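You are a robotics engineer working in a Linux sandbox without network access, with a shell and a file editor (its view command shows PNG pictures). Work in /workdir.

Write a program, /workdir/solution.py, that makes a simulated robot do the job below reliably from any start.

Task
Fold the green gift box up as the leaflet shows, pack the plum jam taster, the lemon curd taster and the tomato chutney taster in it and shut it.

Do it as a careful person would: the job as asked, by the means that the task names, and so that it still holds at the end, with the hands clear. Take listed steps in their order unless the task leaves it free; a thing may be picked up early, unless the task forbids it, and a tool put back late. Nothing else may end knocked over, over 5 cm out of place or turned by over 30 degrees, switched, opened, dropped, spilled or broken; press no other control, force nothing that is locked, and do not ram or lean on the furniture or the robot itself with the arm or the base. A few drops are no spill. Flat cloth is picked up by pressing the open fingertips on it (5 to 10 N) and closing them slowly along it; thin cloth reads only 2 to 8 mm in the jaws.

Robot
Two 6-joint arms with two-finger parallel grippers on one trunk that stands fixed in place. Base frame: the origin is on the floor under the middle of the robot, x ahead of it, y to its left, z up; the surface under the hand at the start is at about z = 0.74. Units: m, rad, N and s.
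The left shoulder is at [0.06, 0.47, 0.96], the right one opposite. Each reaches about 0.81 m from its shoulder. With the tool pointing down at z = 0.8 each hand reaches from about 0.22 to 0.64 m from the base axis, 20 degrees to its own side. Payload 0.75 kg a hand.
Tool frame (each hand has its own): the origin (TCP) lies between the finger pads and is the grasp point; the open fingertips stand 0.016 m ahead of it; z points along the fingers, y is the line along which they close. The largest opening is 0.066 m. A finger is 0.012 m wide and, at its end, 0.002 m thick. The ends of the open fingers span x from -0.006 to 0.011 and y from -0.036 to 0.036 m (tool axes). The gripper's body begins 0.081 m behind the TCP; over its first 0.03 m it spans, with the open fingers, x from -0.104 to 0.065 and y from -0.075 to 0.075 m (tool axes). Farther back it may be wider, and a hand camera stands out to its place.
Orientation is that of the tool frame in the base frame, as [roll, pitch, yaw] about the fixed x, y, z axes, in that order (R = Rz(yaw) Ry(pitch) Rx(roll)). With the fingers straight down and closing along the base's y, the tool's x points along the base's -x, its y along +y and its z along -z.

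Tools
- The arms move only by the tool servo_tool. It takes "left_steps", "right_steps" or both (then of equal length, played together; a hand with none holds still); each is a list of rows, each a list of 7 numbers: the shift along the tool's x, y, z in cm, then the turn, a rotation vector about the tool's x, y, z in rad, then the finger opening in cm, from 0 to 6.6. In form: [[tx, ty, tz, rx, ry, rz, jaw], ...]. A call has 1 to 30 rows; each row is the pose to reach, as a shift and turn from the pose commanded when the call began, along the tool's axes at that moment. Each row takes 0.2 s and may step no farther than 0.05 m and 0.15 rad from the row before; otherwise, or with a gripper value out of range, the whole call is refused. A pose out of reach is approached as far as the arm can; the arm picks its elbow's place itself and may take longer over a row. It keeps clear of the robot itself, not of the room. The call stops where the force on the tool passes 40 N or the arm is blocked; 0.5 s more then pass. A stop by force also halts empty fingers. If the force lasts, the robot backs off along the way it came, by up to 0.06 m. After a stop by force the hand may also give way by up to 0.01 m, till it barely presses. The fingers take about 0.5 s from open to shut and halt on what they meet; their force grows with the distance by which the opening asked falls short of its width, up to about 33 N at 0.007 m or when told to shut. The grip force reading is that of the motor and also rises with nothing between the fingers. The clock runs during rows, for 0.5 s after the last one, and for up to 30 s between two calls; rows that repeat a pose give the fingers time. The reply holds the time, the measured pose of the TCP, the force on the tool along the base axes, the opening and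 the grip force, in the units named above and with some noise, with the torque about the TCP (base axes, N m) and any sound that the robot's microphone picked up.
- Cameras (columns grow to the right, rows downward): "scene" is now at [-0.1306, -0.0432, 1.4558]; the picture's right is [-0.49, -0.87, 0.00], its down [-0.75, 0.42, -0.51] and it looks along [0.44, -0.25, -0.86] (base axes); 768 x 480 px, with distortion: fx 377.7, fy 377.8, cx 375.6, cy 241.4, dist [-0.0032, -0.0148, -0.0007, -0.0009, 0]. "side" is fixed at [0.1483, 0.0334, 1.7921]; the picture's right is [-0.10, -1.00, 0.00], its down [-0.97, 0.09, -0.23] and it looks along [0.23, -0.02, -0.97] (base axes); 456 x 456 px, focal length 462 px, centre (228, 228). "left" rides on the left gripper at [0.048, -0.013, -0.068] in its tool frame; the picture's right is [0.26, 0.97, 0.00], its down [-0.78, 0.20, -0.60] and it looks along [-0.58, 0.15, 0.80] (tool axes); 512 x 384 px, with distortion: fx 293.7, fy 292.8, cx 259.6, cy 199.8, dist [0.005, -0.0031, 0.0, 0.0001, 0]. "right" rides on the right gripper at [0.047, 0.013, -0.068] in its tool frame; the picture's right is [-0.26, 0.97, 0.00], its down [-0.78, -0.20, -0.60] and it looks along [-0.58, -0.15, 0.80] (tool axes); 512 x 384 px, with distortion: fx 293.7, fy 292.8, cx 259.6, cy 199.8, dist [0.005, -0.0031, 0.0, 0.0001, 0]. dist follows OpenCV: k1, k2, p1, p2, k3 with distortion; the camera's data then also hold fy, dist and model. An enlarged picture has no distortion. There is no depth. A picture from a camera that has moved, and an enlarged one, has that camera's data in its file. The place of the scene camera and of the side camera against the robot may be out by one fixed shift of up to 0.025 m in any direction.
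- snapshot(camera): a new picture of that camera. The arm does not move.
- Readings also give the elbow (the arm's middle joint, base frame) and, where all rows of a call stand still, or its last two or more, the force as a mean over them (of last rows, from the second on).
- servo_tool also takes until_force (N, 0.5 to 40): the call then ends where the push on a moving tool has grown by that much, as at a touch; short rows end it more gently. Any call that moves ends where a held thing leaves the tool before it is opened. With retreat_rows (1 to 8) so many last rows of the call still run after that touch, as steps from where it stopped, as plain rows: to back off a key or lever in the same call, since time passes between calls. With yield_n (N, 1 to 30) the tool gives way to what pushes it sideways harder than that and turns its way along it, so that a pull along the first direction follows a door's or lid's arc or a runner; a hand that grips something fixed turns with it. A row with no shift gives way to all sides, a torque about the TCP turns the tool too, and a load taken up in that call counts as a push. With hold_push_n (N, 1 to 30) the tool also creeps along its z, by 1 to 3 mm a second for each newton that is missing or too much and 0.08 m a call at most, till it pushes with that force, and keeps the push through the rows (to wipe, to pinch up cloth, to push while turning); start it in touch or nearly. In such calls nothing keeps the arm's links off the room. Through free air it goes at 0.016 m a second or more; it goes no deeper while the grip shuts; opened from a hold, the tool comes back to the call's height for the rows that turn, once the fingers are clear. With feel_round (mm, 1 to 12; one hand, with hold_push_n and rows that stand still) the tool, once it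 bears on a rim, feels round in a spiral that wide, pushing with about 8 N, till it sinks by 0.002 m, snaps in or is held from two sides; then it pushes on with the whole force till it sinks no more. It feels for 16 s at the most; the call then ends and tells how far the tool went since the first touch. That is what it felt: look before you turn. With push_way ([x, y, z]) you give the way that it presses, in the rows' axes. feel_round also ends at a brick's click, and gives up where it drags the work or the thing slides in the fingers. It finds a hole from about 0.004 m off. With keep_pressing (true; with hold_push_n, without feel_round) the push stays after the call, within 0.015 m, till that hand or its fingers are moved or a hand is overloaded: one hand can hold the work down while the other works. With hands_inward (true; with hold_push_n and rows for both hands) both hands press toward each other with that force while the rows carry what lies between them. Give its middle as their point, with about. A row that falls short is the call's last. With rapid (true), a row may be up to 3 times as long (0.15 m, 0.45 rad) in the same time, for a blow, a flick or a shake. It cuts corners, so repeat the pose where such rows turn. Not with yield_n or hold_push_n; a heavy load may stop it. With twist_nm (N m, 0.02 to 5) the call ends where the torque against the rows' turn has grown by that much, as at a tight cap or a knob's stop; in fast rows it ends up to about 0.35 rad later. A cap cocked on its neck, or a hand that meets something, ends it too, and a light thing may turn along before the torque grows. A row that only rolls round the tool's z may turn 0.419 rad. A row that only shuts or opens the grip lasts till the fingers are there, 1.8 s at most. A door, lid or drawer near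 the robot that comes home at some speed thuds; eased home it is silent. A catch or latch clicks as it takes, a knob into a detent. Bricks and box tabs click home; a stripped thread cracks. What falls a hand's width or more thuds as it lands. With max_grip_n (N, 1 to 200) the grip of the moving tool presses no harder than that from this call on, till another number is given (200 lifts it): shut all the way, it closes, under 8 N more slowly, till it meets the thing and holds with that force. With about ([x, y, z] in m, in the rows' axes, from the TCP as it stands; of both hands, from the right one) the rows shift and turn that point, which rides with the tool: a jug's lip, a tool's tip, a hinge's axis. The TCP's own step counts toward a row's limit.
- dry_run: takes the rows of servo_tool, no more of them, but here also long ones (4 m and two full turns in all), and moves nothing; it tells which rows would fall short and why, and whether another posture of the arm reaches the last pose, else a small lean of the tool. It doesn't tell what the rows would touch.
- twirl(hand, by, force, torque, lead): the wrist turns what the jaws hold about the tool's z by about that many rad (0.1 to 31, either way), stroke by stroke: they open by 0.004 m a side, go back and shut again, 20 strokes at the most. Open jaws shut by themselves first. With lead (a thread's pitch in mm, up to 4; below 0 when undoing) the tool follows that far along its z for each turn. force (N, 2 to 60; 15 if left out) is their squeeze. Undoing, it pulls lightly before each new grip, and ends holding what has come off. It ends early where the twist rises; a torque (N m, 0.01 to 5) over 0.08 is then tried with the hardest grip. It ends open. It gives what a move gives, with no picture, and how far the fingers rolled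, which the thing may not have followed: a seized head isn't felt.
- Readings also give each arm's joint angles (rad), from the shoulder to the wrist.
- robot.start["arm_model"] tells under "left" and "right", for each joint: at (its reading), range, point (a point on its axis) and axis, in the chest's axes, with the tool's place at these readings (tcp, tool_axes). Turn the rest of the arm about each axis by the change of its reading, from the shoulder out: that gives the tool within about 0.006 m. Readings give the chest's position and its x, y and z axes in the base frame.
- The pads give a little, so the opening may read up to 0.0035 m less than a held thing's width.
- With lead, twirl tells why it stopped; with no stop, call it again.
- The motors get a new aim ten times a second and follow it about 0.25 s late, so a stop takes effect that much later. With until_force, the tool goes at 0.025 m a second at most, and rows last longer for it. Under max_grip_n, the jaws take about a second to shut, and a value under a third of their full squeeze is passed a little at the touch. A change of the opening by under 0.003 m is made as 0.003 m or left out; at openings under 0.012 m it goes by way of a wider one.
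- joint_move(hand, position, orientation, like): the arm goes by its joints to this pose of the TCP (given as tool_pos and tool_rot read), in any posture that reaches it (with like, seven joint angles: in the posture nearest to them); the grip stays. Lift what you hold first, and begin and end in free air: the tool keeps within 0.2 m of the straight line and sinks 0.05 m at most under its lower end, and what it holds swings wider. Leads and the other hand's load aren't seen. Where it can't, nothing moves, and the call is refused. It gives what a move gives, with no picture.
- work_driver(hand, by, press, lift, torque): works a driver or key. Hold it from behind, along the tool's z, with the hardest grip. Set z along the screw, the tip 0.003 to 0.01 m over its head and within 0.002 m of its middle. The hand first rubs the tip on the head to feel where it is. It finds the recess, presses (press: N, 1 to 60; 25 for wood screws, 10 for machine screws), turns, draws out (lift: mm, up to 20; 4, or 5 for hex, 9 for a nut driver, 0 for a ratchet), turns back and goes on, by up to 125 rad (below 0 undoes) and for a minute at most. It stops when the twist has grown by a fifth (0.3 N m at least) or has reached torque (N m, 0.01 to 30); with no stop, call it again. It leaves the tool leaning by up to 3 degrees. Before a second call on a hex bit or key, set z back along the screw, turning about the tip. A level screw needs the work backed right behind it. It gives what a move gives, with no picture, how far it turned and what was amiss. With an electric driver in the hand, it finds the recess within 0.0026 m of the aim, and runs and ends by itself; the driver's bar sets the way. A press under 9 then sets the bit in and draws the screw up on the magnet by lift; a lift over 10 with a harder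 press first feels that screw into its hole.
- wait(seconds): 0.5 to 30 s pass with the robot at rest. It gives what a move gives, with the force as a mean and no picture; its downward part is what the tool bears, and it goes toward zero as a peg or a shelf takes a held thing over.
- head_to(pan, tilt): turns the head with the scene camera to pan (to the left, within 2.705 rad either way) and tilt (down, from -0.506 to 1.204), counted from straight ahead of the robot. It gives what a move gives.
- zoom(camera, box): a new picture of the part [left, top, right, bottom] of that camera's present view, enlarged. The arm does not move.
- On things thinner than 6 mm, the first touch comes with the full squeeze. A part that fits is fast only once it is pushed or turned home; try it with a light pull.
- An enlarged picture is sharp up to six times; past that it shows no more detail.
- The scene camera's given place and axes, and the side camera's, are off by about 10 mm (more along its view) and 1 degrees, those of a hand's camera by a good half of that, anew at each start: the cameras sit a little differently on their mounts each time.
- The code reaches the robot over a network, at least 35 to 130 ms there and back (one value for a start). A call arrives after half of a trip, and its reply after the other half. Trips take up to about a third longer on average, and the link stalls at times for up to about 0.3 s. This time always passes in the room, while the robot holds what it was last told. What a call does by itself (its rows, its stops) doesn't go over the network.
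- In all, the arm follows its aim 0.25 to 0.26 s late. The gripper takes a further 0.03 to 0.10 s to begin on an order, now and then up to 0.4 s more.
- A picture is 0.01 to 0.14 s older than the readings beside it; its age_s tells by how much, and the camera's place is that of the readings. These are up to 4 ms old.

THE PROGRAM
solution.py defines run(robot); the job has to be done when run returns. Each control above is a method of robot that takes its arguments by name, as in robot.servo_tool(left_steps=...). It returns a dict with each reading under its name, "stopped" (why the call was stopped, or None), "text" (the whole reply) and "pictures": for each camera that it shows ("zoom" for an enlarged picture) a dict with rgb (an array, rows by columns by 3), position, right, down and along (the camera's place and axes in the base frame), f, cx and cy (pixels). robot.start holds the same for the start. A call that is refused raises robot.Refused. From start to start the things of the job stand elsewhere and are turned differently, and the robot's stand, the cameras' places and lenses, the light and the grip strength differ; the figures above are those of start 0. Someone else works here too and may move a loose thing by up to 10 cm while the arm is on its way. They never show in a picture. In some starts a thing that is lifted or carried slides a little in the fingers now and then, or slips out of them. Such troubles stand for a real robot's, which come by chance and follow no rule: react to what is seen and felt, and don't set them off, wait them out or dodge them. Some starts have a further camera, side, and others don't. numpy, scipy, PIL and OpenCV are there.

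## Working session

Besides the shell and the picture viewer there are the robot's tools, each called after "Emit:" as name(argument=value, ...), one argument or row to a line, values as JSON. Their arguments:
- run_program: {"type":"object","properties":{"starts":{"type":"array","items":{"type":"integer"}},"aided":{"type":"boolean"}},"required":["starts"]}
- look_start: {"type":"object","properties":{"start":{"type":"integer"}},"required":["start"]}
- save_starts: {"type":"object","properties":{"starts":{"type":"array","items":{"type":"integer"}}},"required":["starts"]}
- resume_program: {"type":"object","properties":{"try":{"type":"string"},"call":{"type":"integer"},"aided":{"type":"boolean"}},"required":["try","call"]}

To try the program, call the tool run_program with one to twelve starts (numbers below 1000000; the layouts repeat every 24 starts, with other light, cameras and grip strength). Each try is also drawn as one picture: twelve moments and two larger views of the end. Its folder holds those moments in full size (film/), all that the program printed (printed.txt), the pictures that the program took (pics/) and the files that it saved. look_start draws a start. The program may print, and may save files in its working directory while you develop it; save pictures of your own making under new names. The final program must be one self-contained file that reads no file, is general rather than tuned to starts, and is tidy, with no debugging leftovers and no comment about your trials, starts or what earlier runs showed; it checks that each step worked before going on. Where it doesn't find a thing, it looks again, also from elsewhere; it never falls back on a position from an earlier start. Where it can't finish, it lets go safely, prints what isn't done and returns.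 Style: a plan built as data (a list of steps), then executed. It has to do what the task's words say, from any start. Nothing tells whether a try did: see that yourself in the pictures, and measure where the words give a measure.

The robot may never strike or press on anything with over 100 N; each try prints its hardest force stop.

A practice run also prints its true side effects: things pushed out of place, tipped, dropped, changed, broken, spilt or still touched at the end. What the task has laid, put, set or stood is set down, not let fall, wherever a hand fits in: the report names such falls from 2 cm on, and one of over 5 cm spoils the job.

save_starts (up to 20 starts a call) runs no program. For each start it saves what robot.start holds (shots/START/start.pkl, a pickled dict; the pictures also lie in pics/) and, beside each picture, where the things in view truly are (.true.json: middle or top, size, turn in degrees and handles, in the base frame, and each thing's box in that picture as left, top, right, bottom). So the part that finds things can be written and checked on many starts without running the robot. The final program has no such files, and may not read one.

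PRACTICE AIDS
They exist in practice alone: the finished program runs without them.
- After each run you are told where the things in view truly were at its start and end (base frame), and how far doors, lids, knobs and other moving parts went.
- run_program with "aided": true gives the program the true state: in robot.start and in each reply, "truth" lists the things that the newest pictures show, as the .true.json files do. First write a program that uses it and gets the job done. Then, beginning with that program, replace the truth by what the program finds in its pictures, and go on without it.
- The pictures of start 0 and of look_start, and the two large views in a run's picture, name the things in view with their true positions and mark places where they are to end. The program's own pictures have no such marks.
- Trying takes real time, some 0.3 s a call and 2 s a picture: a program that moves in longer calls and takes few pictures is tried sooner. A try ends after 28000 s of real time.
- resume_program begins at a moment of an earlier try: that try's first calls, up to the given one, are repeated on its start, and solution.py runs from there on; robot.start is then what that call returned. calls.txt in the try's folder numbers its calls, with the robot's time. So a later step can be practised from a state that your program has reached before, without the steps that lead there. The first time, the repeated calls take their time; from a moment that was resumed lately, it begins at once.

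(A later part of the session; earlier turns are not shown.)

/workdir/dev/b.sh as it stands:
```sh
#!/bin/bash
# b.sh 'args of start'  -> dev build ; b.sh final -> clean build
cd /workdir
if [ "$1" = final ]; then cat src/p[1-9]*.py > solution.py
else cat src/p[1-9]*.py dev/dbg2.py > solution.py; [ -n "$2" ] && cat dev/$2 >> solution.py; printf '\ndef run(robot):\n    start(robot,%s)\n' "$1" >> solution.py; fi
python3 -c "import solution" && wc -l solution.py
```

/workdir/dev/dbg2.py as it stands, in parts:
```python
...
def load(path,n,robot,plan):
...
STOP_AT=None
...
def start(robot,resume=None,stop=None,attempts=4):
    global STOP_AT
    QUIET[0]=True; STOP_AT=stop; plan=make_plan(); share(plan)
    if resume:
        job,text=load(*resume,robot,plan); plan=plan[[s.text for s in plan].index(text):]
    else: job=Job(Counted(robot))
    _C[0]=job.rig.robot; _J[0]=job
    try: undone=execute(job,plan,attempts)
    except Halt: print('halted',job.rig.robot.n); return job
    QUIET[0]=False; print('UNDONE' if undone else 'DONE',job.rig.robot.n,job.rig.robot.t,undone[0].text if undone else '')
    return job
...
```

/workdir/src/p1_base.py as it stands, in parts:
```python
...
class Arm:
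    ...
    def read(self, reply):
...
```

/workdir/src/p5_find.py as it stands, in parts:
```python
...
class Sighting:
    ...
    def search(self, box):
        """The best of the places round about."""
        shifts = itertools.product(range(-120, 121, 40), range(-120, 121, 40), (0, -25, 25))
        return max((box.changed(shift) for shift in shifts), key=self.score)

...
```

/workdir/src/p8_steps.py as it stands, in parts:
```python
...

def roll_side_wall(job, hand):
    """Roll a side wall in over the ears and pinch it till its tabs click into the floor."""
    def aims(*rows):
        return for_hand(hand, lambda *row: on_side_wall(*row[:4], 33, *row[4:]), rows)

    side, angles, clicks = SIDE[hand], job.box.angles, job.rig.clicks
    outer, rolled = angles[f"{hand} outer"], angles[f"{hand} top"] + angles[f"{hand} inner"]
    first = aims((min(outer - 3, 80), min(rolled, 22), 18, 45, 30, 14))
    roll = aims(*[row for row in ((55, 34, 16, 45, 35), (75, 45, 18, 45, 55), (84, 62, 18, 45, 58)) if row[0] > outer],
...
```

View /tmp/m.png

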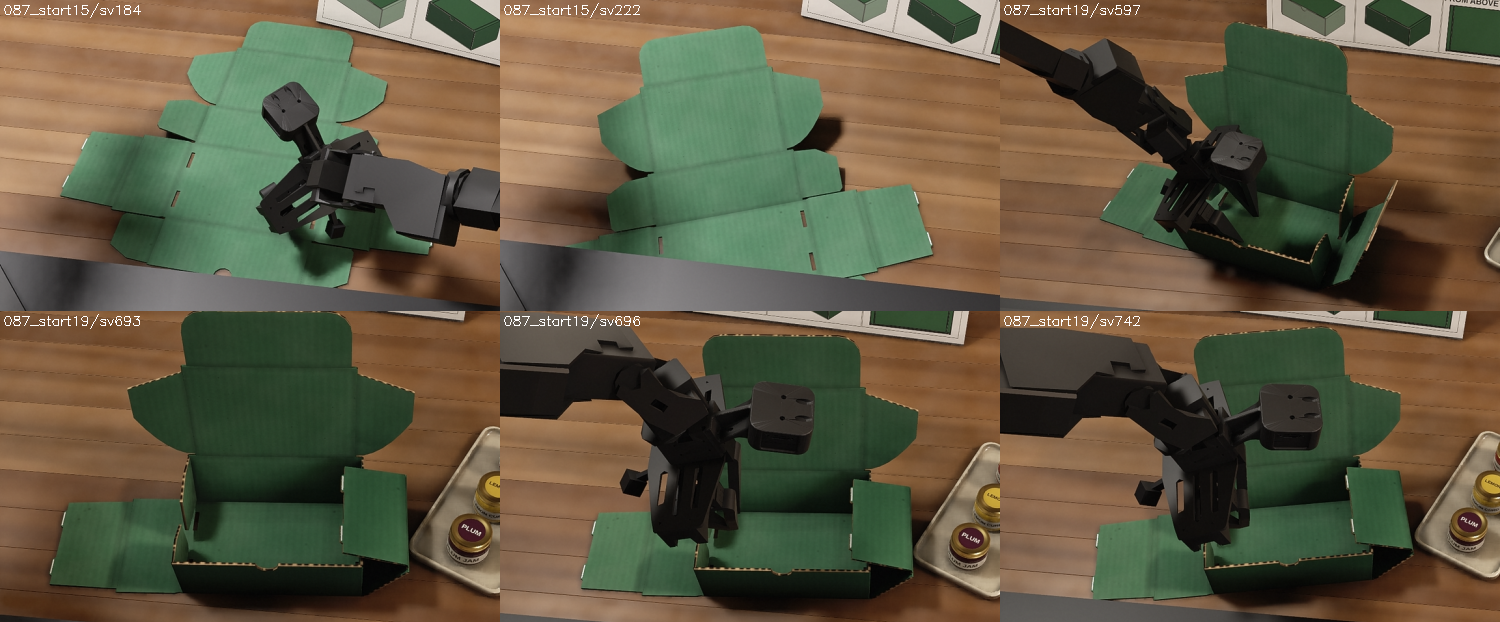

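```bash
cd /workdir; python3 - <<'E'
s=open('dev/dbg2.py').read()
s=s.replace("""    if resume:
        job,text=load(*resume,robot,plan)""","""    if resume:
        t0=float(re.search(r'time: ([\\d.]+)',robot.start['text'])[1]) if 'time' not in robot.start else robot.start['time']
        when=lambda r: [float(l.split()[1]) for l in open(f'/workdir/runs/{r[0]}/calls.txt') if l.split()[0]==str(r[1])][0]
        pick=min(resume,key=lambda r: abs(when(r)-t0)); STOP_AT=pick[2] if len(pick)>2 else stop
        job,text=load(*pick[:2],robot,plan)""")
open('dev/dbg2.py','w').write(s)
E
head -3 runs/087_start15/calls.txt; dev/b.sh 'attempts=1,resume=[("087_start15",183,"raise the front wall"),("087_start19",464,"raise the right side wall"),("087_start19",597,"lift the rim of the left side wall")]'
```

```text
1 2.4 s joint_move
2 3.9 s joint_move
3 5.2 s head_to
2026 solution.py
```

Emit:
resume_program(
  try="087_start15",
  call=183,
  aided=true,
)

```text
start 15: the program ran to its end; ended at 330 s after 58 calls; force stops 0; side effects: none; picture: runs/088_start15/film.png
truly, at the start (base frame, m): green gift box middle [0.275, -0.005, 0.741], turned -116.0 degrees; plum jam taster middle [0.41, -0.322, 0.764], turned 72.0 degrees; green gift box inside top [0.278, -0.006, 0.743], turned -116.0 degrees; lemon curd taster middle [0.35, -0.303, 0.764], turned 72.0 degrees; tomato chutney taster middle [0.29, -0.284, 0.764], turned 72.0 degrees; green gift box back wall middle [0.355, -0.044, 0.741], turned to -0.0 degrees (shut 90.0, open 0.0); green gift box right outer wall middle [0.219, -0.118, 0.741], turned to -0.0 degrees (shut 90.0, open 0.0); green gift box front wall middle [0.195, 0.035, 0.741], turned to 0.0 degrees (shut 90.0, open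 0.0); green gift box right back ear middle [0.302, -0.147, 0.741], turned to 0.0 degrees (shut 90.0, open 0.0); green gift box right wall top middle [0.203, -0.15, 0.741], turned to 0.0 degrees (shut 90.0, open 0.0); green gift box left outer wall middle [0.331, 0.108, 0.741], turned to -0.0 degrees (shut 90.0, open 0.0); green gift box left back ear middle [0.404, 0.06, 0.741], turned to 0.0 degrees (shut 90.0, open 0.0); green gift box lid middle [0.433, -0.083, 0.741], turned to -0.0 degrees (shut 90.0, open 0.0); green gift box right inner wall middle [0.187, -0.181, 0.741], turned to 0.0 degrees (shut 90.0, open 0.0); green gift box right lid wing middle [0.386, -0.178, 0.741], turned to 0.0 degrees (shut 90.0, open 0.0); green gift box left front ear middle [0.247, 0.137, 0.741], turned to -0.0 degrees (shut 90.0, open 0.0)
truly, at the end (base frame, m): green gift box middle [0.335, 0.225, 0.741], turned -96.0 degrees; plum jam taster middle [0.41, -0.322, 0.764], turned 72.0 degrees; green gift box inside top [0.339, 0.225, 0.743], turned -96.0 degrees; lemon curd taster middle [0.35, -0.303, 0.764], turned 72.0 degrees; tomato chutney taster middle [0.29, -0.284, 0.764], turned 72.0 degrees; green gift box left lid wing middle [0.435, 0.321, 0.857], turned to -0.7 degrees (shut 90.0, open 0.0); green gift box left inner wall middle [0.355, 0.421, 0.743], turned to 0.4 degrees (shut 90.0, open 0.0); green gift box tuck flap middle [0.447, 0.214, 0.937], turned to 0.0 degrees (shut 90.0, open 0.0); green gift box left wall top middle [0.352, 0.386, 0.742], turned to 0.5 degrees (shut 90.0, open 0.0); green gift box left back ear middle [0.41, 0.333, 0.772], turned to 4.1 degrees (shut 90.0, open 0.0); green gift box left outer wall middle [0.348, 0.351, 0.742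], turned to 0.6 degrees (shut 90.0, open 0.0); green gift box left front ear middle [0.26, 0.349, 0.742], turned to 1.3 degrees (shut 90.0, open 0.0); green gift box lid middle [0.424, 0.216, 0.857], turned to -0.1 degrees (shut 90.0, open 0.0); taster tray middle [0.35, -0.303, 0.746], turned 72.0 degrees; green gift box back wall middle [0.4, 0.219, 0.773], turned to 74.0 degrees (shut 90.0, open 0.0); green gift box front wall middle [0.247, 0.235, 0.742], turned to 0.0 degrees (shut 90.0, open 0.0)
truly, parts that move: green gift box back wall turns from 90 (shut) to 0 (open) degrees: -0 at the start, -0 to 131 on the way, 74 at the end; green gift box right outer wall turns from 90 (shut) to 0 (open) degrees: -0 at the start, -0 to 0.9 on the way, 0.7 at the end; green gift box front wall turns from 90 (shut) to 0 (open) degrees: 0 at the start, 0 to 0.1 on the way, 0 at the end; green gift box right back ear turns from 90 (shut) to 0 (open) degrees: 0 at the start, 0 to 0.1 on the way, 0.1 at the end; green gift box right wall top turns from 90 (shut) to 0 (open) degrees: 0 at the start, 0 to 0.3 on the way, 0.2 at the end; green gift box left outer wall turns from 90 (shut) to 0 (open) degrees: -0 at the start, -0.4 to 2.7 on the way, 0.6 at the end; green gift box left back ear turns from 90 (shut) to 0 (open) degrees: 0 at the start, -5.4 to 46.2 on the way, 4.1 at the end; green gift box lid turns from 90 (shut) to 0 (open) degrees: -0 at the start, -0.9 to 0.2 on the way, -0.1 at the end
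```

Emit:
resume_program(
  try="087_start19",
  call=464,
  aided=true,
)

```text
start 19: the program ran to its end; ended at 690 s after 23 calls; force stops 0; side effects: none; picture: runs/089_start19/film.png
truly, at the start (base frame, m): green gift box middle [0.388, 0.267, 0.741], turned -68.0 degrees; plum jam taster middle [0.338, -0.082, 0.764], turned -116.0 degrees; green gift box inside top [0.392, 0.269, 0.743], turned -68.0 degrees; lemon curd taster middle [0.395, -0.109, 0.764], turned -116.0 degrees; tomato chutney taster middle [0.452, -0.136, 0.764], turned -116.0 degrees; green gift box front wall middle [0.306, 0.235, 0.741], turned to 0.0 degrees (shut 90.0, open 0.0); green gift box left outer wall middle [0.342, 0.385, 0.741], turned to -0.0 degrees (shut 90.0, open 0.0); green gift box left front ear middle [0.264, 0.342, 0.741], turned to -0.0 degrees (shut 90.0, open 0.0); green gift box back wall middle [0.471, 0.3, 0.741], turned to -0.0 degrees (shut 90.0, open 0.0); green gift box left wall top middle [0.329, 0.418, 0.741], turned to 0.0 degrees (shut 90.0, open 0.0); green gift box left back ear middle [0.427, 0.407, 0.741], turned to 0.0 degrees (shut 90.0, open 0.0); green gift box right outer wall middle [0.435, 0.15, 0.741], turned to -0.0 degrees (shut 90.0, open 0.0); green gift box right front ear middle [0.349, 0.128, 0.741], turned to -0.0 degrees (shut 90.0, open 0.0); green gift box right back ear middle [0.512, 0.193, 0.741], turned to 0.0 degrees (shut 90.0, open 0.0); green gift box left inner wall middle [0.316, 0.451, 0.741], turned to 0.0 degrees (shut 90.0, open 0.0); green gift box right wall top middle [0.448, 0.117, 0.741], turned to 0.0 degrees (shut 90.0, open 0.0)
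truly, at the end (base frame, m): green gift box middle [0.343, 0.263, 0.741], turned -103.0 degrees; plum jam taster middle [0.338, -0.082, 0.764], turned -116.0 degrees; green gift box inside top [0.347, 0.262, 0.743], turned -103.0 degrees; lemon curd taster middle [0.395, -0.109, 0.764], turned -116.0 degrees; tomato chutney taster middle [0.452, -0.136, 0.764], turned -116.0 degrees; green gift box left lid wing middle [0.456, 0.347, 0.856], turned to 1.3 degrees (shut 90.0, open 0.0); green gift box left front ear middle [0.327, 0.36, 0.777], turned to 88.9 degrees (shut 90.0, open 0.0); green gift box tuck flap middle [0.457, 0.238, 0.936], turned to -0.0 degrees (shut 90.0, open 0.0); green gift box left inner wall middle [0.387, 0.456, 0.742], turned to -0.0 degrees (shut 90.0, open 0.0); green gift box left back ear middle [0.404, 0.343, 0.779], turned to 87.9 degrees (shut 90.0, open 0.0); green gift box left wall top middle [0.379, 0.421, 0.742], turned to 0.2 degrees (shut 90.0, open 0.0); green gift box left outer wall middle [0.371, 0.386, 0.742], turned to 0.1 degrees (shut 90.0, open 0.0); green gift box lid middle [0.433, 0.243, 0.856], turned to -0.7 degrees (shut 90.0, open 0.0); green gift box front wall middle [0.283, 0.277, 0.773], turned to 80.0 degrees (shut 90.0, open 0.0); green gift box back wall middle [0.408, 0.249, 0.773], turned to 73.3 degrees (shut 90.0, open 0.0); green gift box right lid wing middle [0.409, 0.14, 0.857], turned to 1.4 degrees (shut 90.0, open 0.0)
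truly, parts that move: green gift box front wall turns from 90 (shut) to 0 (open) degrees: 0 at the start, 0 to 145.8 on the way, 80 at the end; green gift box left outer wall turns from 90 (shut) to 0 (open) degrees: -0 at the start, -0.1 to 3.1 on the way, 0.1 at the end; green gift box left front ear turns from 90 (shut) to 0 (open) degrees: -0 at the start, -25.9 to 158.7 on the way, 88.9 at the end; green gift box back wall turns from 90 (shut) to 0 (open) degrees: -0 at the start, -0 to 130.9 on the way, 73.3 at the end; green gift box left wall top turns from 90 (shut) to 0 (open) degrees: 0 at the start, 0 to 0.3 on the way, 0.2 at the end; green gift box left back ear turns from 90 (shut) to 0 (open) degrees: 0 at the start, -6.8 to 148.4 on the way, 87.9 at the end; green gift box right outer wall turns from 90 (shut) to 0 (open) degrees: -0 at the start, -0 to 9.3 on the way, 0.7 at the end; green gift box right front ear turns from 90 (shut) to 0 (open) degrees: -0 at the start, -25.9 to 158.3 on the way, 94.1 at the end
UNDONE 487 689.6 lift the rim of the right side wall
```

Emit:
resume_program(
  try="087_start19",
  call=597,
  aided=true,
)

```text
start 19: the program ran to its end; ended at 1001 s after 99 calls; force stops 0; side effects: none; picture: runs/090_start19/film.png
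truly, at the start (base frame, m): green gift box middle [0.388, 0.267, 0.741], turned -68.0 degrees; plum jam taster middle [0.338, -0.082, 0.764], turned -116.0 degrees; green gift box inside top [0.392, 0.269, 0.743], turned -68.0 degrees; lemon curd taster middle [0.395, -0.109, 0.764], turned -116.0 degrees; tomato chutney taster middle [0.452, -0.136, 0.764], turned -116.0 degrees; green gift box front wall middle [0.306, 0.235, 0.741], turned to 0.0 degrees (shut 90.0, open 0.0); green gift box left outer wall middle [0.342, 0.385, 0.741], turned to -0.0 degrees (shut 90.0, open 0.0); green gift box left front ear middle [0.264, 0.342, 0.741], turned to -0.0 degrees (shut 90.0, open 0.0); green gift box back wall middle [0.471, 0.3, 0.741], turned to -0.0 degrees (shut 90.0, open 0.0); green gift box left wall top middle [0.329, 0.418, 0.741], turned to 0.0 degrees (shut 90.0, open 0.0); green gift box left back ear middle [0.427, 0.407, 0.741], turned to 0.0 degrees (shut 90.0, open 0.0); green gift box right outer wall middle [0.435, 0.15, 0.741], turned to -0.0 degrees (shut 90.0, open 0.0); green gift box right front ear middle [0.349, 0.128, 0.741], turned to -0.0 degrees (shut 90.0, open 0.0); green gift box right back ear middle [0.512, 0.193, 0.741], turned to 0.0 degrees (shut 90.0, open 0.0); green gift box left inner wall middle [0.316, 0.451, 0.741], turned to 0.0 degrees (shut 90.0, open 0.0); green gift box right wall top middle [0.448, 0.117, 0.741], turned to 0.0 degrees (shut 90.0, open 0.0)
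truly, at the end (base frame, m): green gift box middle [0.328, 0.122, 0.741], turned -87.0 degrees; plum jam taster middle [0.338, -0.082, 0.764], turned -116.0 degrees; green gift box inside top [0.332, 0.122, 0.743], turned -87.0 degrees; lemon curd taster middle [0.395, -0.109, 0.764], turned -116.0 degrees; tomato chutney taster middle [0.452, -0.136, 0.764], turned -116.0 degrees; green gift box left lid wing middle [0.402, 0.232, 0.859], turned to 1.2 degrees (shut 90.0, open 0.0); green gift box left inner wall middle [0.317, 0.319, 0.742], turned to -0.0 degrees (shut 90.0, open 0.0); green gift box left wall top middle [0.319, 0.283, 0.742], turned to 0.2 degrees (shut 90.0, open 0.0); green gift box left back ear middle [0.361, 0.215, 0.777], turned to 87.7 degrees (shut 90.0, open 0.0); green gift box tuck flap middle [0.424, 0.127, 0.941], turned to -0.0 degrees (shut 90.0, open 0.0); green gift box left outer wall middle [0.321, 0.248, 0.742], turned to 0.1 degrees (shut 90.0, open 0.0); green gift box left front ear middle [0.289, 0.211, 0.774], turned to 88.4 degrees (shut 90.0, open 0.0); green gift box lid middle [0.408, 0.126, 0.859], turned to 1.3 degrees (shut 90.0, open 0.0)
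truly, parts that move: green gift box front wall turns from 90 (shut) to 0 (open) degrees: 0 at the start, 0 to 92.4 on the way, 86.4 at the end; green gift box left outer wall turns from 90 (shut) to 0 (open) degrees: -0 at the start, -0 to 0.5 on the way, 0.1 at the end; green gift box left front ear turns from 90 (shut) to 0 (open) degrees: -0 at the start, -0 to 93.9 on the way, 88.4 at the end; green gift box back wall turns from 90 (shut) to 0 (open) degrees: -0 at the start, -0 to 91.2 on the way, 77.7 at the end; green gift box left wall top turns from 90 (shut) to 0 (open) degrees: 0 at the start, 0 to 0.2 on the way, 0.2 at the end; green gift box left back ear turns from 90 (shut) to 0 (open) degrees: 0 at the start, 0 to 87.9 on the way, 87.7 at the end; green gift box right outer wall turns from 90 (shut) to 0 (open) degrees: -0 at the start, -0 to 90.4 on the way, 51 at the end; green gift box right front ear turns from 90 (shut) to 0 (open) degrees: -0 at the start, -0 to 94.1 on the way, 91.4 at the end
UNDONE 696 1000.7 roll the right side wall in
```

```bash
cd /workdir; sed -n 1,36p runs/088_start15/trace.txt | cut -c1-170; echo; cat runs/089_start19/trace.txt| cut -c1-170
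```

```text
185 raise_back_wall:1562 L[-36,264,303] m91.9,-149.1,110.3 p0,0,0 F-3,-2,-2 w66 R[12,-48,6] m-0.8,-0.6,0.1 p0,0,-30 F-1,0,30 w60 box6,0,1,0 lbe=22
186 raise_back_wall:1562 L[55,115,413] m-81.0,-4.3,-249.8 p0,0,0 F-0,-0,2 w66 R|F32 m-1,-1,0 box6,0,1,0
187 raise_back_wall:1562 L[-26,111,163] m120.8,28.0,-80.0 p0,0,0 F-3,-0,2 w66 R|F31 m-1,-1,0 box6,0,1,0
188 raise_back_wall:1563 L[102,138,29] m-1.4,-0.3,0.4 p0,0,0 F-3,-0,2 w60 R|F31 m-1,-1,0 box6,0,1,0
189 raise_back_wall:1563 L[102,138,29] m-0.7,-0.8,-0.1 p0,0,0 F-2,-1,2 w60 R|F32 m-1,-1,0 box6,0,1,0
190 raise_back_wall:1563 L[102,138,29] m-0.1,-0.5,-0.2 p0,0,0 F-3,-1,1 w60 R|F31 m-1,-1,0 box6,0,1,0
191 raise_back_wall:1564 L[102,81,28] m0.1,1.3,-0.1 p0,0,0 F3,1,-2 w60 R|F32 m-1,-1,0 box6,0,1,0 lbe=26
192 raise_back_wall:1565 L[100,91,16] m0.6,0.9,-1.5 p0,0,0 F3,-1,-4 w20 R|F31 m-1,-1,1 box6,0,1,-1 bw=3 lbe=34
193 raise_back_wall:1565 L[97,96,21] m0.5,2.9,-0.9 p-1,0,1 F0,-1,0 w4 R|F5 m0,-1,1 box6,0,2,-1 bw=18
194 raise_back_wall:1565 L[97,96,21] m1.1,2.4,2.7 p-1,0,1 F2,-1,-8 w4 R|F27 m-0,-1,1 box7,0,3,-1 t1 bw=20 lbe=32
195 raise_back_wall:1565 L[97,96,21] m1.1,1.9,3.2 p0,-1,-1 F1,0,-5 w4 R|F25 m0,-1,1 box7,0,3,-1 t1
196 raise_back_wall:1565 L[97,96,21] m1.6,1.5,1.7 p1,-2,-4 F3,1,-5 w4 R|F22 m0,-1,1 box8,0,2,-1
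197 raise_back_wall:1565 L[97,96,21] m1.9,1.7,1.1 p1,-3,-5 F0,-1,-2 w4 R|F23 m0,-1,0 box8,0,1,-2
198 raise_back_wall:1565 L[88,96,34] m2.4,3.0,-1.3 p1,-3,-5 F-1,2,2 w3 R|F25 m0,-1,0 box8,0,2,-2 bw=45 lbe=18
199 raise_back_wall:1565 L[88,96,34] m2.2,2.6,-0.8 p-0,-3,-4 F-2,4,0 w3 R|F25 m0,-1,0 box8,0,2,-2
200 raise_back_wall:1565 L[88,96,34] m1.5,2.5,-0.4 p-1,-4,-4 F-0,5,-0 w3 R|F26 m0,-1,0 box8,0,2,-2 bw=47
201 raise_back_wall:1565 L[88,96,34] m0.9,2.7,0.2 p-1,-4,-4 F-1,4,-0 w2 R|F26 m0,-2,0 box8,0,2,-2
202 raise_back_wall:1565 L[78,97,41] m4.7,2.6,-2.2 p-1,-5,-4 F0,3,-2 w2 R|F28 m0,-1,0 box8,0,2,-2 bw=62 lbe=4
203 raise_back_wall:1565 L[78,97,41] m3.3,2.5,-0.7 p-3,-5,-2 F4,5,-4 w2 R|F28 m0,-1,1 box8,0,3,-2 t1
204 raise_back_wall:1565 L[78,97,41] m2.7,2.5,-0.4 p-3,-5,-1 F5,7,-4 w2 R|F31 m-0,-1,1 box8,0,3,-2 t1 bw=64
205 raise_back_wall:1565 L[78,97,41] m2.3,2.6,0.3 p-4,-5,-1 F3,6,-4 w2 R|F28 m0,-1,1 box8,0,3,-2 t1
206 raise_back_wall:1565 L[69,97,45] m0.3,-2.0,2.3 p-4,-5,-1 F3,4,-2 w6 R|F27 m-1,-1,1 box7,0,2,-1 bw=79 lbe=2
207 raise_back_wall:1565 L[69,97,45] m-0.2,-0.5,1.7 p-3,-4,-2 F0,1,-1 w5 R|F4 m-3,-0,2 box1,1,3,2 t1 bw=66 lbe=-4
208 raise_back_wall:1565 L[69,97,45] m-4.2,-8.4,1.7 p-3,-4,-2 F3,3,-1 w5 R|F29 m-4,0,1 box-0,1,1,2 bw=70 lbe=-5
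209 raise_back_wall:1565 L[69,97,45] m-4.3,-8.7,1.7 p-2,-2,-2 F1,-0,-0 w5 R|F27 m-4,0,1 box-0,1,1,2
210 raise_back_wall:1565 L[69,97,45] m-3.6,-7.6,1.0 p-1,0,-3 F0,-1,1 w5 R|F27 m-4,0,1 box-0,1,1,2
211 raise_back_wall:1565 L[65,70,46] m5.1,9.0,-0.1 p-0,2,-3 F4,2,-3 w7 R|F26 m-4,0,1 box-0,1,1,2 bw=65 lbe=1
212 raise_back_wall:1565 L[65,70,46] m2.8,3.6,0.6 p-1,-0,-4 F5,2,-3 w7 R|F26 m-4,0,1 box-0,1,1,2 bw=67
213 raise_back_wall:1565 L[65,70,46] m1.3,0.1,1.0 p-2,-1,-4 F3,1,-3 w7 R|F27 m-4,0,1 box-0,1,1,2 bw=69 lbe=-1
214 raise_back_wall:1565 L[58,70,47] m1.7,-0.7,1.4 p-2,-1,-4 F7,1,-1 w7 R|F26 m-4,0,1 box-0,1,1,2 bw=76 lbe=1
215 raise_back_wall:1565 L[58,70,47] m0.9,-0.9,1.3 p-2,-1,-5 F6,0,-1 w7 R|F26 m-4,0,1 box-0,1,1,2
216 raise_back_wall:1566 L[60,70,47] m-5.9,-1.0,2.2 p-4,-0,-12 F-1,0,17 w3 R|F24 m-4,0,1 box-0,1,1,2 bw=84 lbe=-3
217 release:1456 L[60,70,47] m-7.3,-1.8,1.7 p-4,-0,-12 F0,-0,17 w2 R[4,-59,141] m3.4,4.7,23.4 p0,0,0 F1,2,-1 w60 box-11,8,1,-5 lbe=4
218 release:1237 L[60,70,47] m-7.5,-1.7,1.6 p-4,-0,-12 F-0,2,18 w2 R[4,-59,141] m-26.0,-100.9,107.6 p0,0,0 F2,5,1 w60 box-12,8,1,-5
219 release:1237 L[60,70,47] m-7.6,-1.8,1.7 p-4,-0,-12 F-1,1,17 w2 box-12,8,1,-5
220 raise_back_wall:1569 L[51,70,47] m-8.3,-1.0,1.7 p-4,-0,-12 F-0,1,16 w2 box-12,8,1,-6 bw=95

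466 hook:1528 L[-6,30,5] m0.5,-0.6,1.2 p0,0,-21 F-2,-1,26 w40 R[136,-737,304] m-155.2,427.2,-83.2 p0,0,0 F-0,-4,-1 w55 box-1,-0,1,-0 lfe=94 fw=80 lbe=88 bw=74 rfe=94 rbe=
467 hook:1528 L|F26 m1,-1,1 R[-19,-309,221] m24.6,103.6,-108.0 p0,0,0 F-1,-7,0 w55 box-1,-0,1,-0
468 seat:1525 L|F26 m1,-1,1 R[5,-199,10] m1.4,-2.9,-3.2 p0,0,0 F0,0,1 w64 box-1,-0,1,-0
469 seat:1525 L|F27 m1,-1,1 R[5,-199,10] m-0.3,-0.7,-0.1 p0,0,0 F1,5,-3 w64 box-1,-0,1,-0
470 seat:1526 L|F25 m1,-1,1 R[5,-194,5] m-0.2,-0.2,-0.8 p-0,5,-1 F-0,-16,4 w65 box-1,-0,1,-0
471 hook:1530 L|F27 m1,-0,1 R[5,-191,25] m-0.2,-2.3,-7.6 p-0,5,-2 F1,-8,-2 w65 box-1,-0,1,-0 row=2 riw=3 rwt=3
472 hook:1531 L|F27 m1,-0,1 R[5,-191,25] m0.1,-1.2,-4.8 p-0,5,-2 F1,-8,-1 w65 box-1,-0,1,-0 row=-0 riw=7 rwt=7
473 hook:1532 L|F28 m1,-0,1 R[5,-200,12] m-1.2,1.0,-0.9 p0,0,0 F1,7,-1 w64 box-1,-0,1,-0 riw=1 rwt=1
474 seat:1525 L|F26 m1,-0,1 R[5,-199,10] m-1.0,0.7,0.8 p0,0,0 F-0,-5,1 w64 box-1,-0,1,-0
475 seat:1525 L|F27 m1,-0,1 R[5,-199,10] m-0.4,0.3,-1.2 p0,0,0 F-0,-3,1 w64 box-1,-0,1,-0
476 seat:1525 L|F28 m1,-0,1 R[5,-199,10] m-1.9,-1.0,-0.5 p0,0,0 F1,0,-2 w64 box-1,-0,1,-0
477 seat:1525 L|F27 m1,-0,1 R[5,-199,10] m-1.5,0.3,0.8 p0,0,0 F-0,6,-3 w64 box-1,-0,1,-0
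478 seat:1526 L|F26 m1,-0,1 R[5,-194,5] m0.1,0.4,-0.6 p-0,4,-1 F-2,-16,6 w65 box-1,-0,1,-0
479 hook:1534 L|F25 m1,-0,1 R[5,-189,22] m0.6,-4.4,-9.5 p-0,3,-1 F-0,-6,-2 w65 box-1,-0,1,-0 row=2
480 hook:1535 L|F28 m1,1,1 R[5,-161,56] m1.3,-1.3,-3.9 p-0,1,-2 F-0,-9,1 w64 box0,1,1,1 row=9 riw=28 rwt=16
481 lift_rim:1541 L|F27 m1,1,1 R[5,-161,56] m1.3,-0.7,-3.3 p-0,1,-2 F-1,-8,1 w64 box0,1,1,1
482 lift_rim:1543 L|F27 m1,1,1 R[5,-203,93] m-0.6,1.2,-0.8 p0,0,0 F-0,1,-3 w64 box0,1,1,1 row=1 riw=12 rwt=5
483 perform:1807 L|F28 m1,1,1 R[5,-203,93] m-29.2,-113.6,81.0 p0,0,0 F1,4,-0 w64 box0,1,1,1
484 perform:1807 L|F27 m1,1,1 box0,1,1,1
486 back_off:1249 L[-6,63,109] m-2.1,3.0,-7.3 p0,0,0 F-1,-0,-2 w54 box-5,2,1,-0 lfe=89
487 back_off:1254 box-5,2,1,-0
```

```bash
cd /workdir; grep -v "bring\|haul" runs/090_start19/trace.txt | cut -c1-170 | sed 's/roll_side_wall/roll/'
```

```text
599 release:1456 L[-6,38,143] m1.5,0.0,1.5 p0,0,0 F-1,0,-1 w40 box-1,-1,1,0 fw=87 lfe=88 lbe=88 bw=71 rfe=94 rbe=85
600 release:1237 box-1,-1,1,0
618 take:1467 L[-17,376,302] m104.3,-221.4,-163.2 p0,0,0 F1,0,2 w36 box-0,-2,1,-0
620 take:1469 L[88,152,82] m-0.1,0.9,1.0 p0,0,0 F-3,0,1 w44 box-0,-2,1,-0
621 take:1469 L[88,152,82] m0.9,0.7,0.2 p0,0,0 F-4,-0,1 w44 box-0,-2,1,-0
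622 take:1469 L[88,152,82] m-0.2,0.0,-0.7 p0,0,0 F2,0,0 w44 box-0,-2,1,-0
623 take:1470 L[88,68,82] m-1.1,-0.7,-0.3 p0,0,0 F-3,1,2 w44 box-0,-2,1,-0
624 take:1470 L[88,68,82] m0.9,0.1,1.0 p0,0,0 F-3,0,1 w44 box-0,-2,1,-0
625 take:1470 L[88,68,82] m0.8,0.7,0.2 p0,0,0 F-2,-0,1 w44 box-0,-2,1,-0
626 take:1470 L[88,68,82] m0.0,0.1,-0.0 p0,0,0 F1,0,1 w44 box-0,-2,1,-0
627 take:1471 L[88,68,82] m-0.9,-0.6,-0.2 p0,0,0 F-0,1,2 w2 box-1,-2,2,-0 bw=69
628 take:1472 L[69,68,87] m1.6,0.8,-0.8 p0,0,-4 F4,-0,1 w2 box-2,0,1,-0 bw=80
629 take:1472 L[55,68,88] m0.8,1.1,-0.4 p-0,0,-8 F3,-2,8 w2 box-2,0,1,-0 bw=90 l=2
631 roll:1659 L|F7 m0,1,-0 R[-10,-611,308] m4.7,407.2,-161.6 p0,0,0 F1,1,1 w32 box-1,-2,1,1
632 roll:1660 L|F8 m0,1,-1 R[5,-190,79] m-1.9,-3.3,-4.1 p0,0,0 F-1,-2,1 w32 box-1,-2,1,1
633 roll:1660 L|F8 m0,1,-1 R[5,-190,79] m-1.0,-0.3,-1.8 p0,0,0 F-1,-0,-3 w32 box-1,-2,1,1
634 roll:1660 L|F8 m0,1,-1 R[5,-190,79] m2.0,-1.1,0.7 p0,0,0 F0,0,-2 w32 box-1,-2,1,1
635 roll:1660 L|F9 m-0,1,-1 R[5,-190,79] m0.3,0.9,0.9 p0,0,0 F-1,0,-1 w32 box-1,-2,1,1
636 roll:1662 L|F8 m-0,1,-0 R[5,-149,93] m-0.3,1.0,0.8 p0,0,0 F-1,-3,0 w35 box-1,-2,1,1 rbe=88 row=61
637 roll:1662 L|F8 m-0,1,-1 R[5,-110,89] m0.9,1.3,2.0 p0,0,0 F-1,-3,1 w54 box-1,-2,1,1 row=85 rwt=11
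638 roll:1662 L|F7 m-0,1,-1 R[5,-110,89] m-0.1,-0.0,-0.2 p-1,-2,0 F-1,-3,1 w54 box-1,-2,1,1
639 roll:1662 L|F7 m-0,1,-1 R[5,-84,76] m2.8,-0.2,1.4 p0,0,0 F-2,-6,3 w57 box-1,-2,1,1 rbe=90 row=90 riw=27 rwt=24
640 roll:1662 L|F8 m-0,1,-1 R[5,-84,76] m2.6,0.6,1.4 p-1,-1,0 F0,-3,2 w57 box-1,-2,2,-0
641 roll:1662 L|F8 m-1,1,-1 R[5,-84,76] m1.8,1.6,1.8 p-3,-4,1 F1,-1,1 w57 box-1,-2,1,-0
642 roll:1662 L|F9 m-1,1,-1 R[5,-84,76] m1.7,1.6,1.7 p-3,-5,2 F2,-0,1 w58 box-1,-2,1,-0
643 roll:1662 L|F8 m-0,1,-1 R[5,-74,66] m3.0,1.3,3.7 p0,0,0 F-2,-8,6 w52 box-1,-2,1,-0 riw=29 rwt=46
644 roll:1662 L|F9 m-1,1,-1 R[5,-74,66] m2.2,0.9,2.3 p-1,-2,-0 F1,-2,3 w52 box-1,-2,1,-0 rwt=47
645 roll:1662 L|F10 m-0,2,-1 R[5,-74,66] m2.4,1.1,2.2 p-2,-3,-0 F2,-3,4 w52 box-1,-2,1,-0
646 roll:1662 L|F9 m-0,1,-0 R[5,-74,66] m2.2,0.9,1.9 p-3,-5,0 F2,-0,4 w52 box-1,-2,1,-0
647 roll:1662 L|F8 m-0,2,-0 R[5,-71,54] m1.9,1.3,4.1 p0,0,0 F-3,-9,6 w52 box-1,-2,1,-0 rwt=68
648 roll:1662 L|F8 m-0,2,-0 R[5,-71,54] m1.8,1.8,4.1 p0,0,-2 F-2,-7,6 w52 box-1,-2,1,-0
649 roll:1662 L|F8 m-1,1,-0 R[5,-71,54] m1.3,1.5,3.6 p-0,0,-3 F-0,-4,4 w52 box-1,-2,1,-0 rwt=69
650 roll:1662 L|F8 m-1,1,-0 R[5,-71,54] m-2.9,0.9,-1.8 p-0,0,-5 F-1,-3,2 w52 box-1,-2,1,-0 riw=28 rwt=76
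651 roll:1662 L|F8 m-0,2,-0 R[5,-72,40] m-1.8,2.1,3.7 p0,0,0 F-3,-9,5 w45 box-1,-1,1,-0 rwt=94
652 roll:1662 L|F8 m-0,2,-1 R[5,-72,40] m-1.3,2.0,3.3 p1,1,-2 F-4,-10,6 w45 box-1,-1,1,-0
653 roll:1662 L|F8 m-0,2,-1 R[5,-72,40] m-1.4,2.0,2.7 p2,2,-4 F-2,-6,6 w45 box-1,-1,1,-0
654 roll:1662 L|F8 m-0,2,-1 R[5,-72,40] m-0.5,1.9,2.1 p2,2,-5 F-3,-5,6 w45 box-1,-1,1,-0 rwt=96
655 roll:1662 L|F2 m-0,2,-1 R[5,-74,28] m2.0,3.4,6.8 p0,0,0 F-1,-1,1 w41 box-1,-1,2,-0 riw=37 rwt=99
656 roll:1662 L|F4 m1,2,-0 R[5,-74,28] m1.6,3.7,9.0 p0,0,0 F-2,-9,-1 w42 box-1,-1,2,-0 t1
657 roll:1662 L|F5 m0,2,-1 R[5,-74,28] m0.8,4.4,8.8 p1,1,-4 F-2,-5,1 w42 box-2,-1,2,-0 t1 riw=35
658 roll:1662 L|F5 m-0,2,-1 R[5,-74,28] m0.6,4.3,8.4 p1,1,-6 F-0,-4,2 w42 box-2,0,2,-0
659 roll:1662 L|F5 m-0,2,-1 R[5,-74,28] m0.5,4.4,8.3 p1,1,-6 F-1,-3,5 w42 box-2,0,1,-0
660 roll:1662 L|F4 m1,3,-1 R[5,-78,23] m1.5,5.4,11.8 p0,0,0 F-3,-9,2 w35 box-1,1,1,-0 riw=44
661 roll:1662 L|F4 m1,3,-1 R[5,-78,23] m1.9,5.6,11.5 p1,1,-5 F-2,-7,6 w35 box0,1,1,-0
662 roll:1662 L|F4 m1,3,-1 R[5,-78,23] m2.1,5.7,11.2 p1,0,-6 F-1,-3,7 w35 box0,1,1,-0
663 roll:1662 L|F5 m1,3,-1 R[5,-78,23] m2.0,5.5,10.1 p1,0,-6 F0,-2,6 w35 box0,1,1,-0 rfe=92
664 roll:1666 L|F1 m1,3,-1 R[5,-81,13] m3.2,4.2,13.2 p0,0,0 F0,0,0 w29 box0,1,2,-0 riw=58
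665 roll:1666 L|F4 m1,4,-1 R[5,-81,13] m2.5,4.1,12.7 p0,0,0 F1,-1,2 w29 box-1,1,1,-0
666 roll:1666 L|F4 m1,3,-1 R[5,-84,13] m2.0,5.4,12.9 p0,0,0 F1,5,0 w23 box-1,1,2,-0 rfe=90 riw=65 rwt=97
667 roll:1666 L|F4 m0,3,-1 R[5,-87,13] m1.5,6.0,14.2 p0,0,0 F1,4,0 w18 box-1,0,2,-0 riw=83 rwt=84
668 roll:1666 L|F4 m0,3,-1 R[5,-90,13] m2.2,3.6,14.8 p0,0,0 F0,3,-1 w9 box-1,0,2,-0 riw=109 rwt=71
669 roll:1667 L|F3 m0,3,-1 R[5,-90,13] m2.1,3.3,14.7 p0,0,0 F0,3,-2 w9 box-1,0,2,-0
670 roll:1668 L|F3 m0,3,-1 R[5,-90,13] m2.1,4.0,14.9 p0,0,0 F0,1,-1 w28 box-1,0,1,-0
671 roll:1673 L|F3 m0,3,-1 R[5,-90,36] m2.0,4.9,10.8 p0,0,0 F1,2,-3 w28 box-1,0,1,-0
672 roll:1673 L|F2 m0,3,-1 R[5,-90,36] m1.0,3.0,10.7 p0,0,0 F1,-1,2 w28 box-1,0,1,-0
673 roll:1673 L|F2 m0,3,-1 R[5,-90,36] m-0.9,2.4,5.1 p0,0,0 F1,1,2 w28 box-1,0,1,-0
674 roll:1673 L|F2 m0,3,-1 R[5,-90,36] m-0.8,1.2,3.7 p0,0,0 F-1,-2,1 w28 box-1,0,1,-0
675 roll:1674 L|F3 m-1,1,-1 R[5,-90,36] m-0.1,2.0,3.8 p0,0,0 F-1,-1,2 w28 box-1,-2,1,-0 row=89 riw=93 rwt=69
676 roll:1673 L|F3 m-1,1,-1 R[5,-90,24] m1.0,3.3,8.3 p0,0,0 F-1,-4,2 w28 box-1,-2,1,-0 riw=91 rwt=73
677 roll:1673 L|F3 m-1,1,-1 R[5,-90,24] m0.2,2.8,5.1 p0,0,0 F0,-0,1 w28 box-1,-2,1,-0 rwt=76
678 roll:1673 L|F1 m-1,1,-1 R[5,-90,24] m0.2,2.2,4.3 p0,0,0 F1,2,1 w28 box-2,-2,1,-0
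679 roll:1673 L|F2 m-1,1,-1 R[5,-90,24] m0.2,1.8,4.1 p0,0,0 F1,2,1 w28 box-2,-2,1,-0
680 roll:1674 L|F2 m-2,-0,-1 R[5,-90,24] m0.4,1.3,4.3 p0,0,0 F-0,1,3 w28 box-2,-3,1,-0 riw=95 rwt=72
681 roll:1673 L|F2 m-2,-0,-1 R[5,-90,46] m-0.9,-0.8,3.5 p0,0,0 F0,1,-3 w28 box-3,-3,2,-0 riw=88
682 roll:1673 L|F3 m-2,-0,-1 R[5,-90,46] m0.7,4.4,8.4 p0,0,0 F-3,-4,1 w28 box-3,-3,2,-0 row=87 riw=73 rwt=68
683 roll:1673 L|F2 m-2,-0,-1 R[5,-90,46] m-0.5,1.4,4.6 p0,0,0 F0,2,0 w28 box-4,-3,2,-0 riw=86 rwt=65
684 roll:1673 L|F2 m-2,-0,-1 R[5,-90,46] m0.6,3.9,7.6 p0,0,0 F-1,-3,0 w28 box-4,-3,1,-0 riw=77
685 roll:1674 L|F3 m-1,1,-0 R[5,-90,46] m1.9,4.6,8.0 p0,0,0 F-1,-2,2 w28 box-3,-2,1,-0 rwt=63
686 roll:1679 L|F2 m-1,0,-0 R[5,-90,80] m3.9,1.8,7.9 p0,0,0 F-0,0,-2 w5 box-3,-2,2,-0 rbe=87 row=52 riw=61 rwt=55
687 roll:1679 L|F3 m-1,0,-0 R[5,-90,80] m0.2,2.6,5.8 p0,0,0 F-0,-1,1 w5 box-3,-2,2,-0
688 roll:1679 L|F3 m-1,0,-0 R[5,-90,80] m-0.1,0.6,2.8 p0,0,0 F-1,-1,1 w5 box-3,-2,1,-0
689 roll:1679 L|F2 m-1,0,-0 R[5,-90,80] m-0.2,0.6,2.6 p0,0,0 F-0,-0,1 w5 box-3,-2,1,-0
690 roll:1680 L|F3 m-1,1,-1 R[5,-90,72] m-5.0,-1.5,-2.3 p0,0,-20 F3,1,19 w5 box-3,-2,1,-0 riw=63
691 roll:1681 L|F2 m-1,1,-1 R[5,-90,72] m-4.7,-2.0,-2.4 p0,0,-20 F2,-0,19 w5 box-3,-2,1,-0
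692 roll:1682 L|F3 m-1,0,-0 R[-28,-90,135] m-0.5,-1.3,3.6 p0,0,0 F1,1,-2 w5 box-3,-2,1,-0 rfe=91
693 back_off:1249 L|F3 m-1,0,-0 R[-75,-92,235] m-2.7,2.9,17.3 p0,0,0 F0,1,-2 w19 box-3,-2,1,-0
694 back_off:1249 L[53,147,143] m1.0,-0.3,4.6 p0,0,0 F2,-1,-2 w16 R[-75,-92,235] m-2.7,3.1,18.7 p0,0,0 F-0,0,-1 w19 box-7,1,1,4 bw=78 riw=60
695 back_off:1254 R[-75,-92,235] m-2.9,3.4,20.0 p0,0,0 F0,1,-0 w19 box-7,1,1,4 rbe=86
696 back_off:1254 box-7,1,1,4
```

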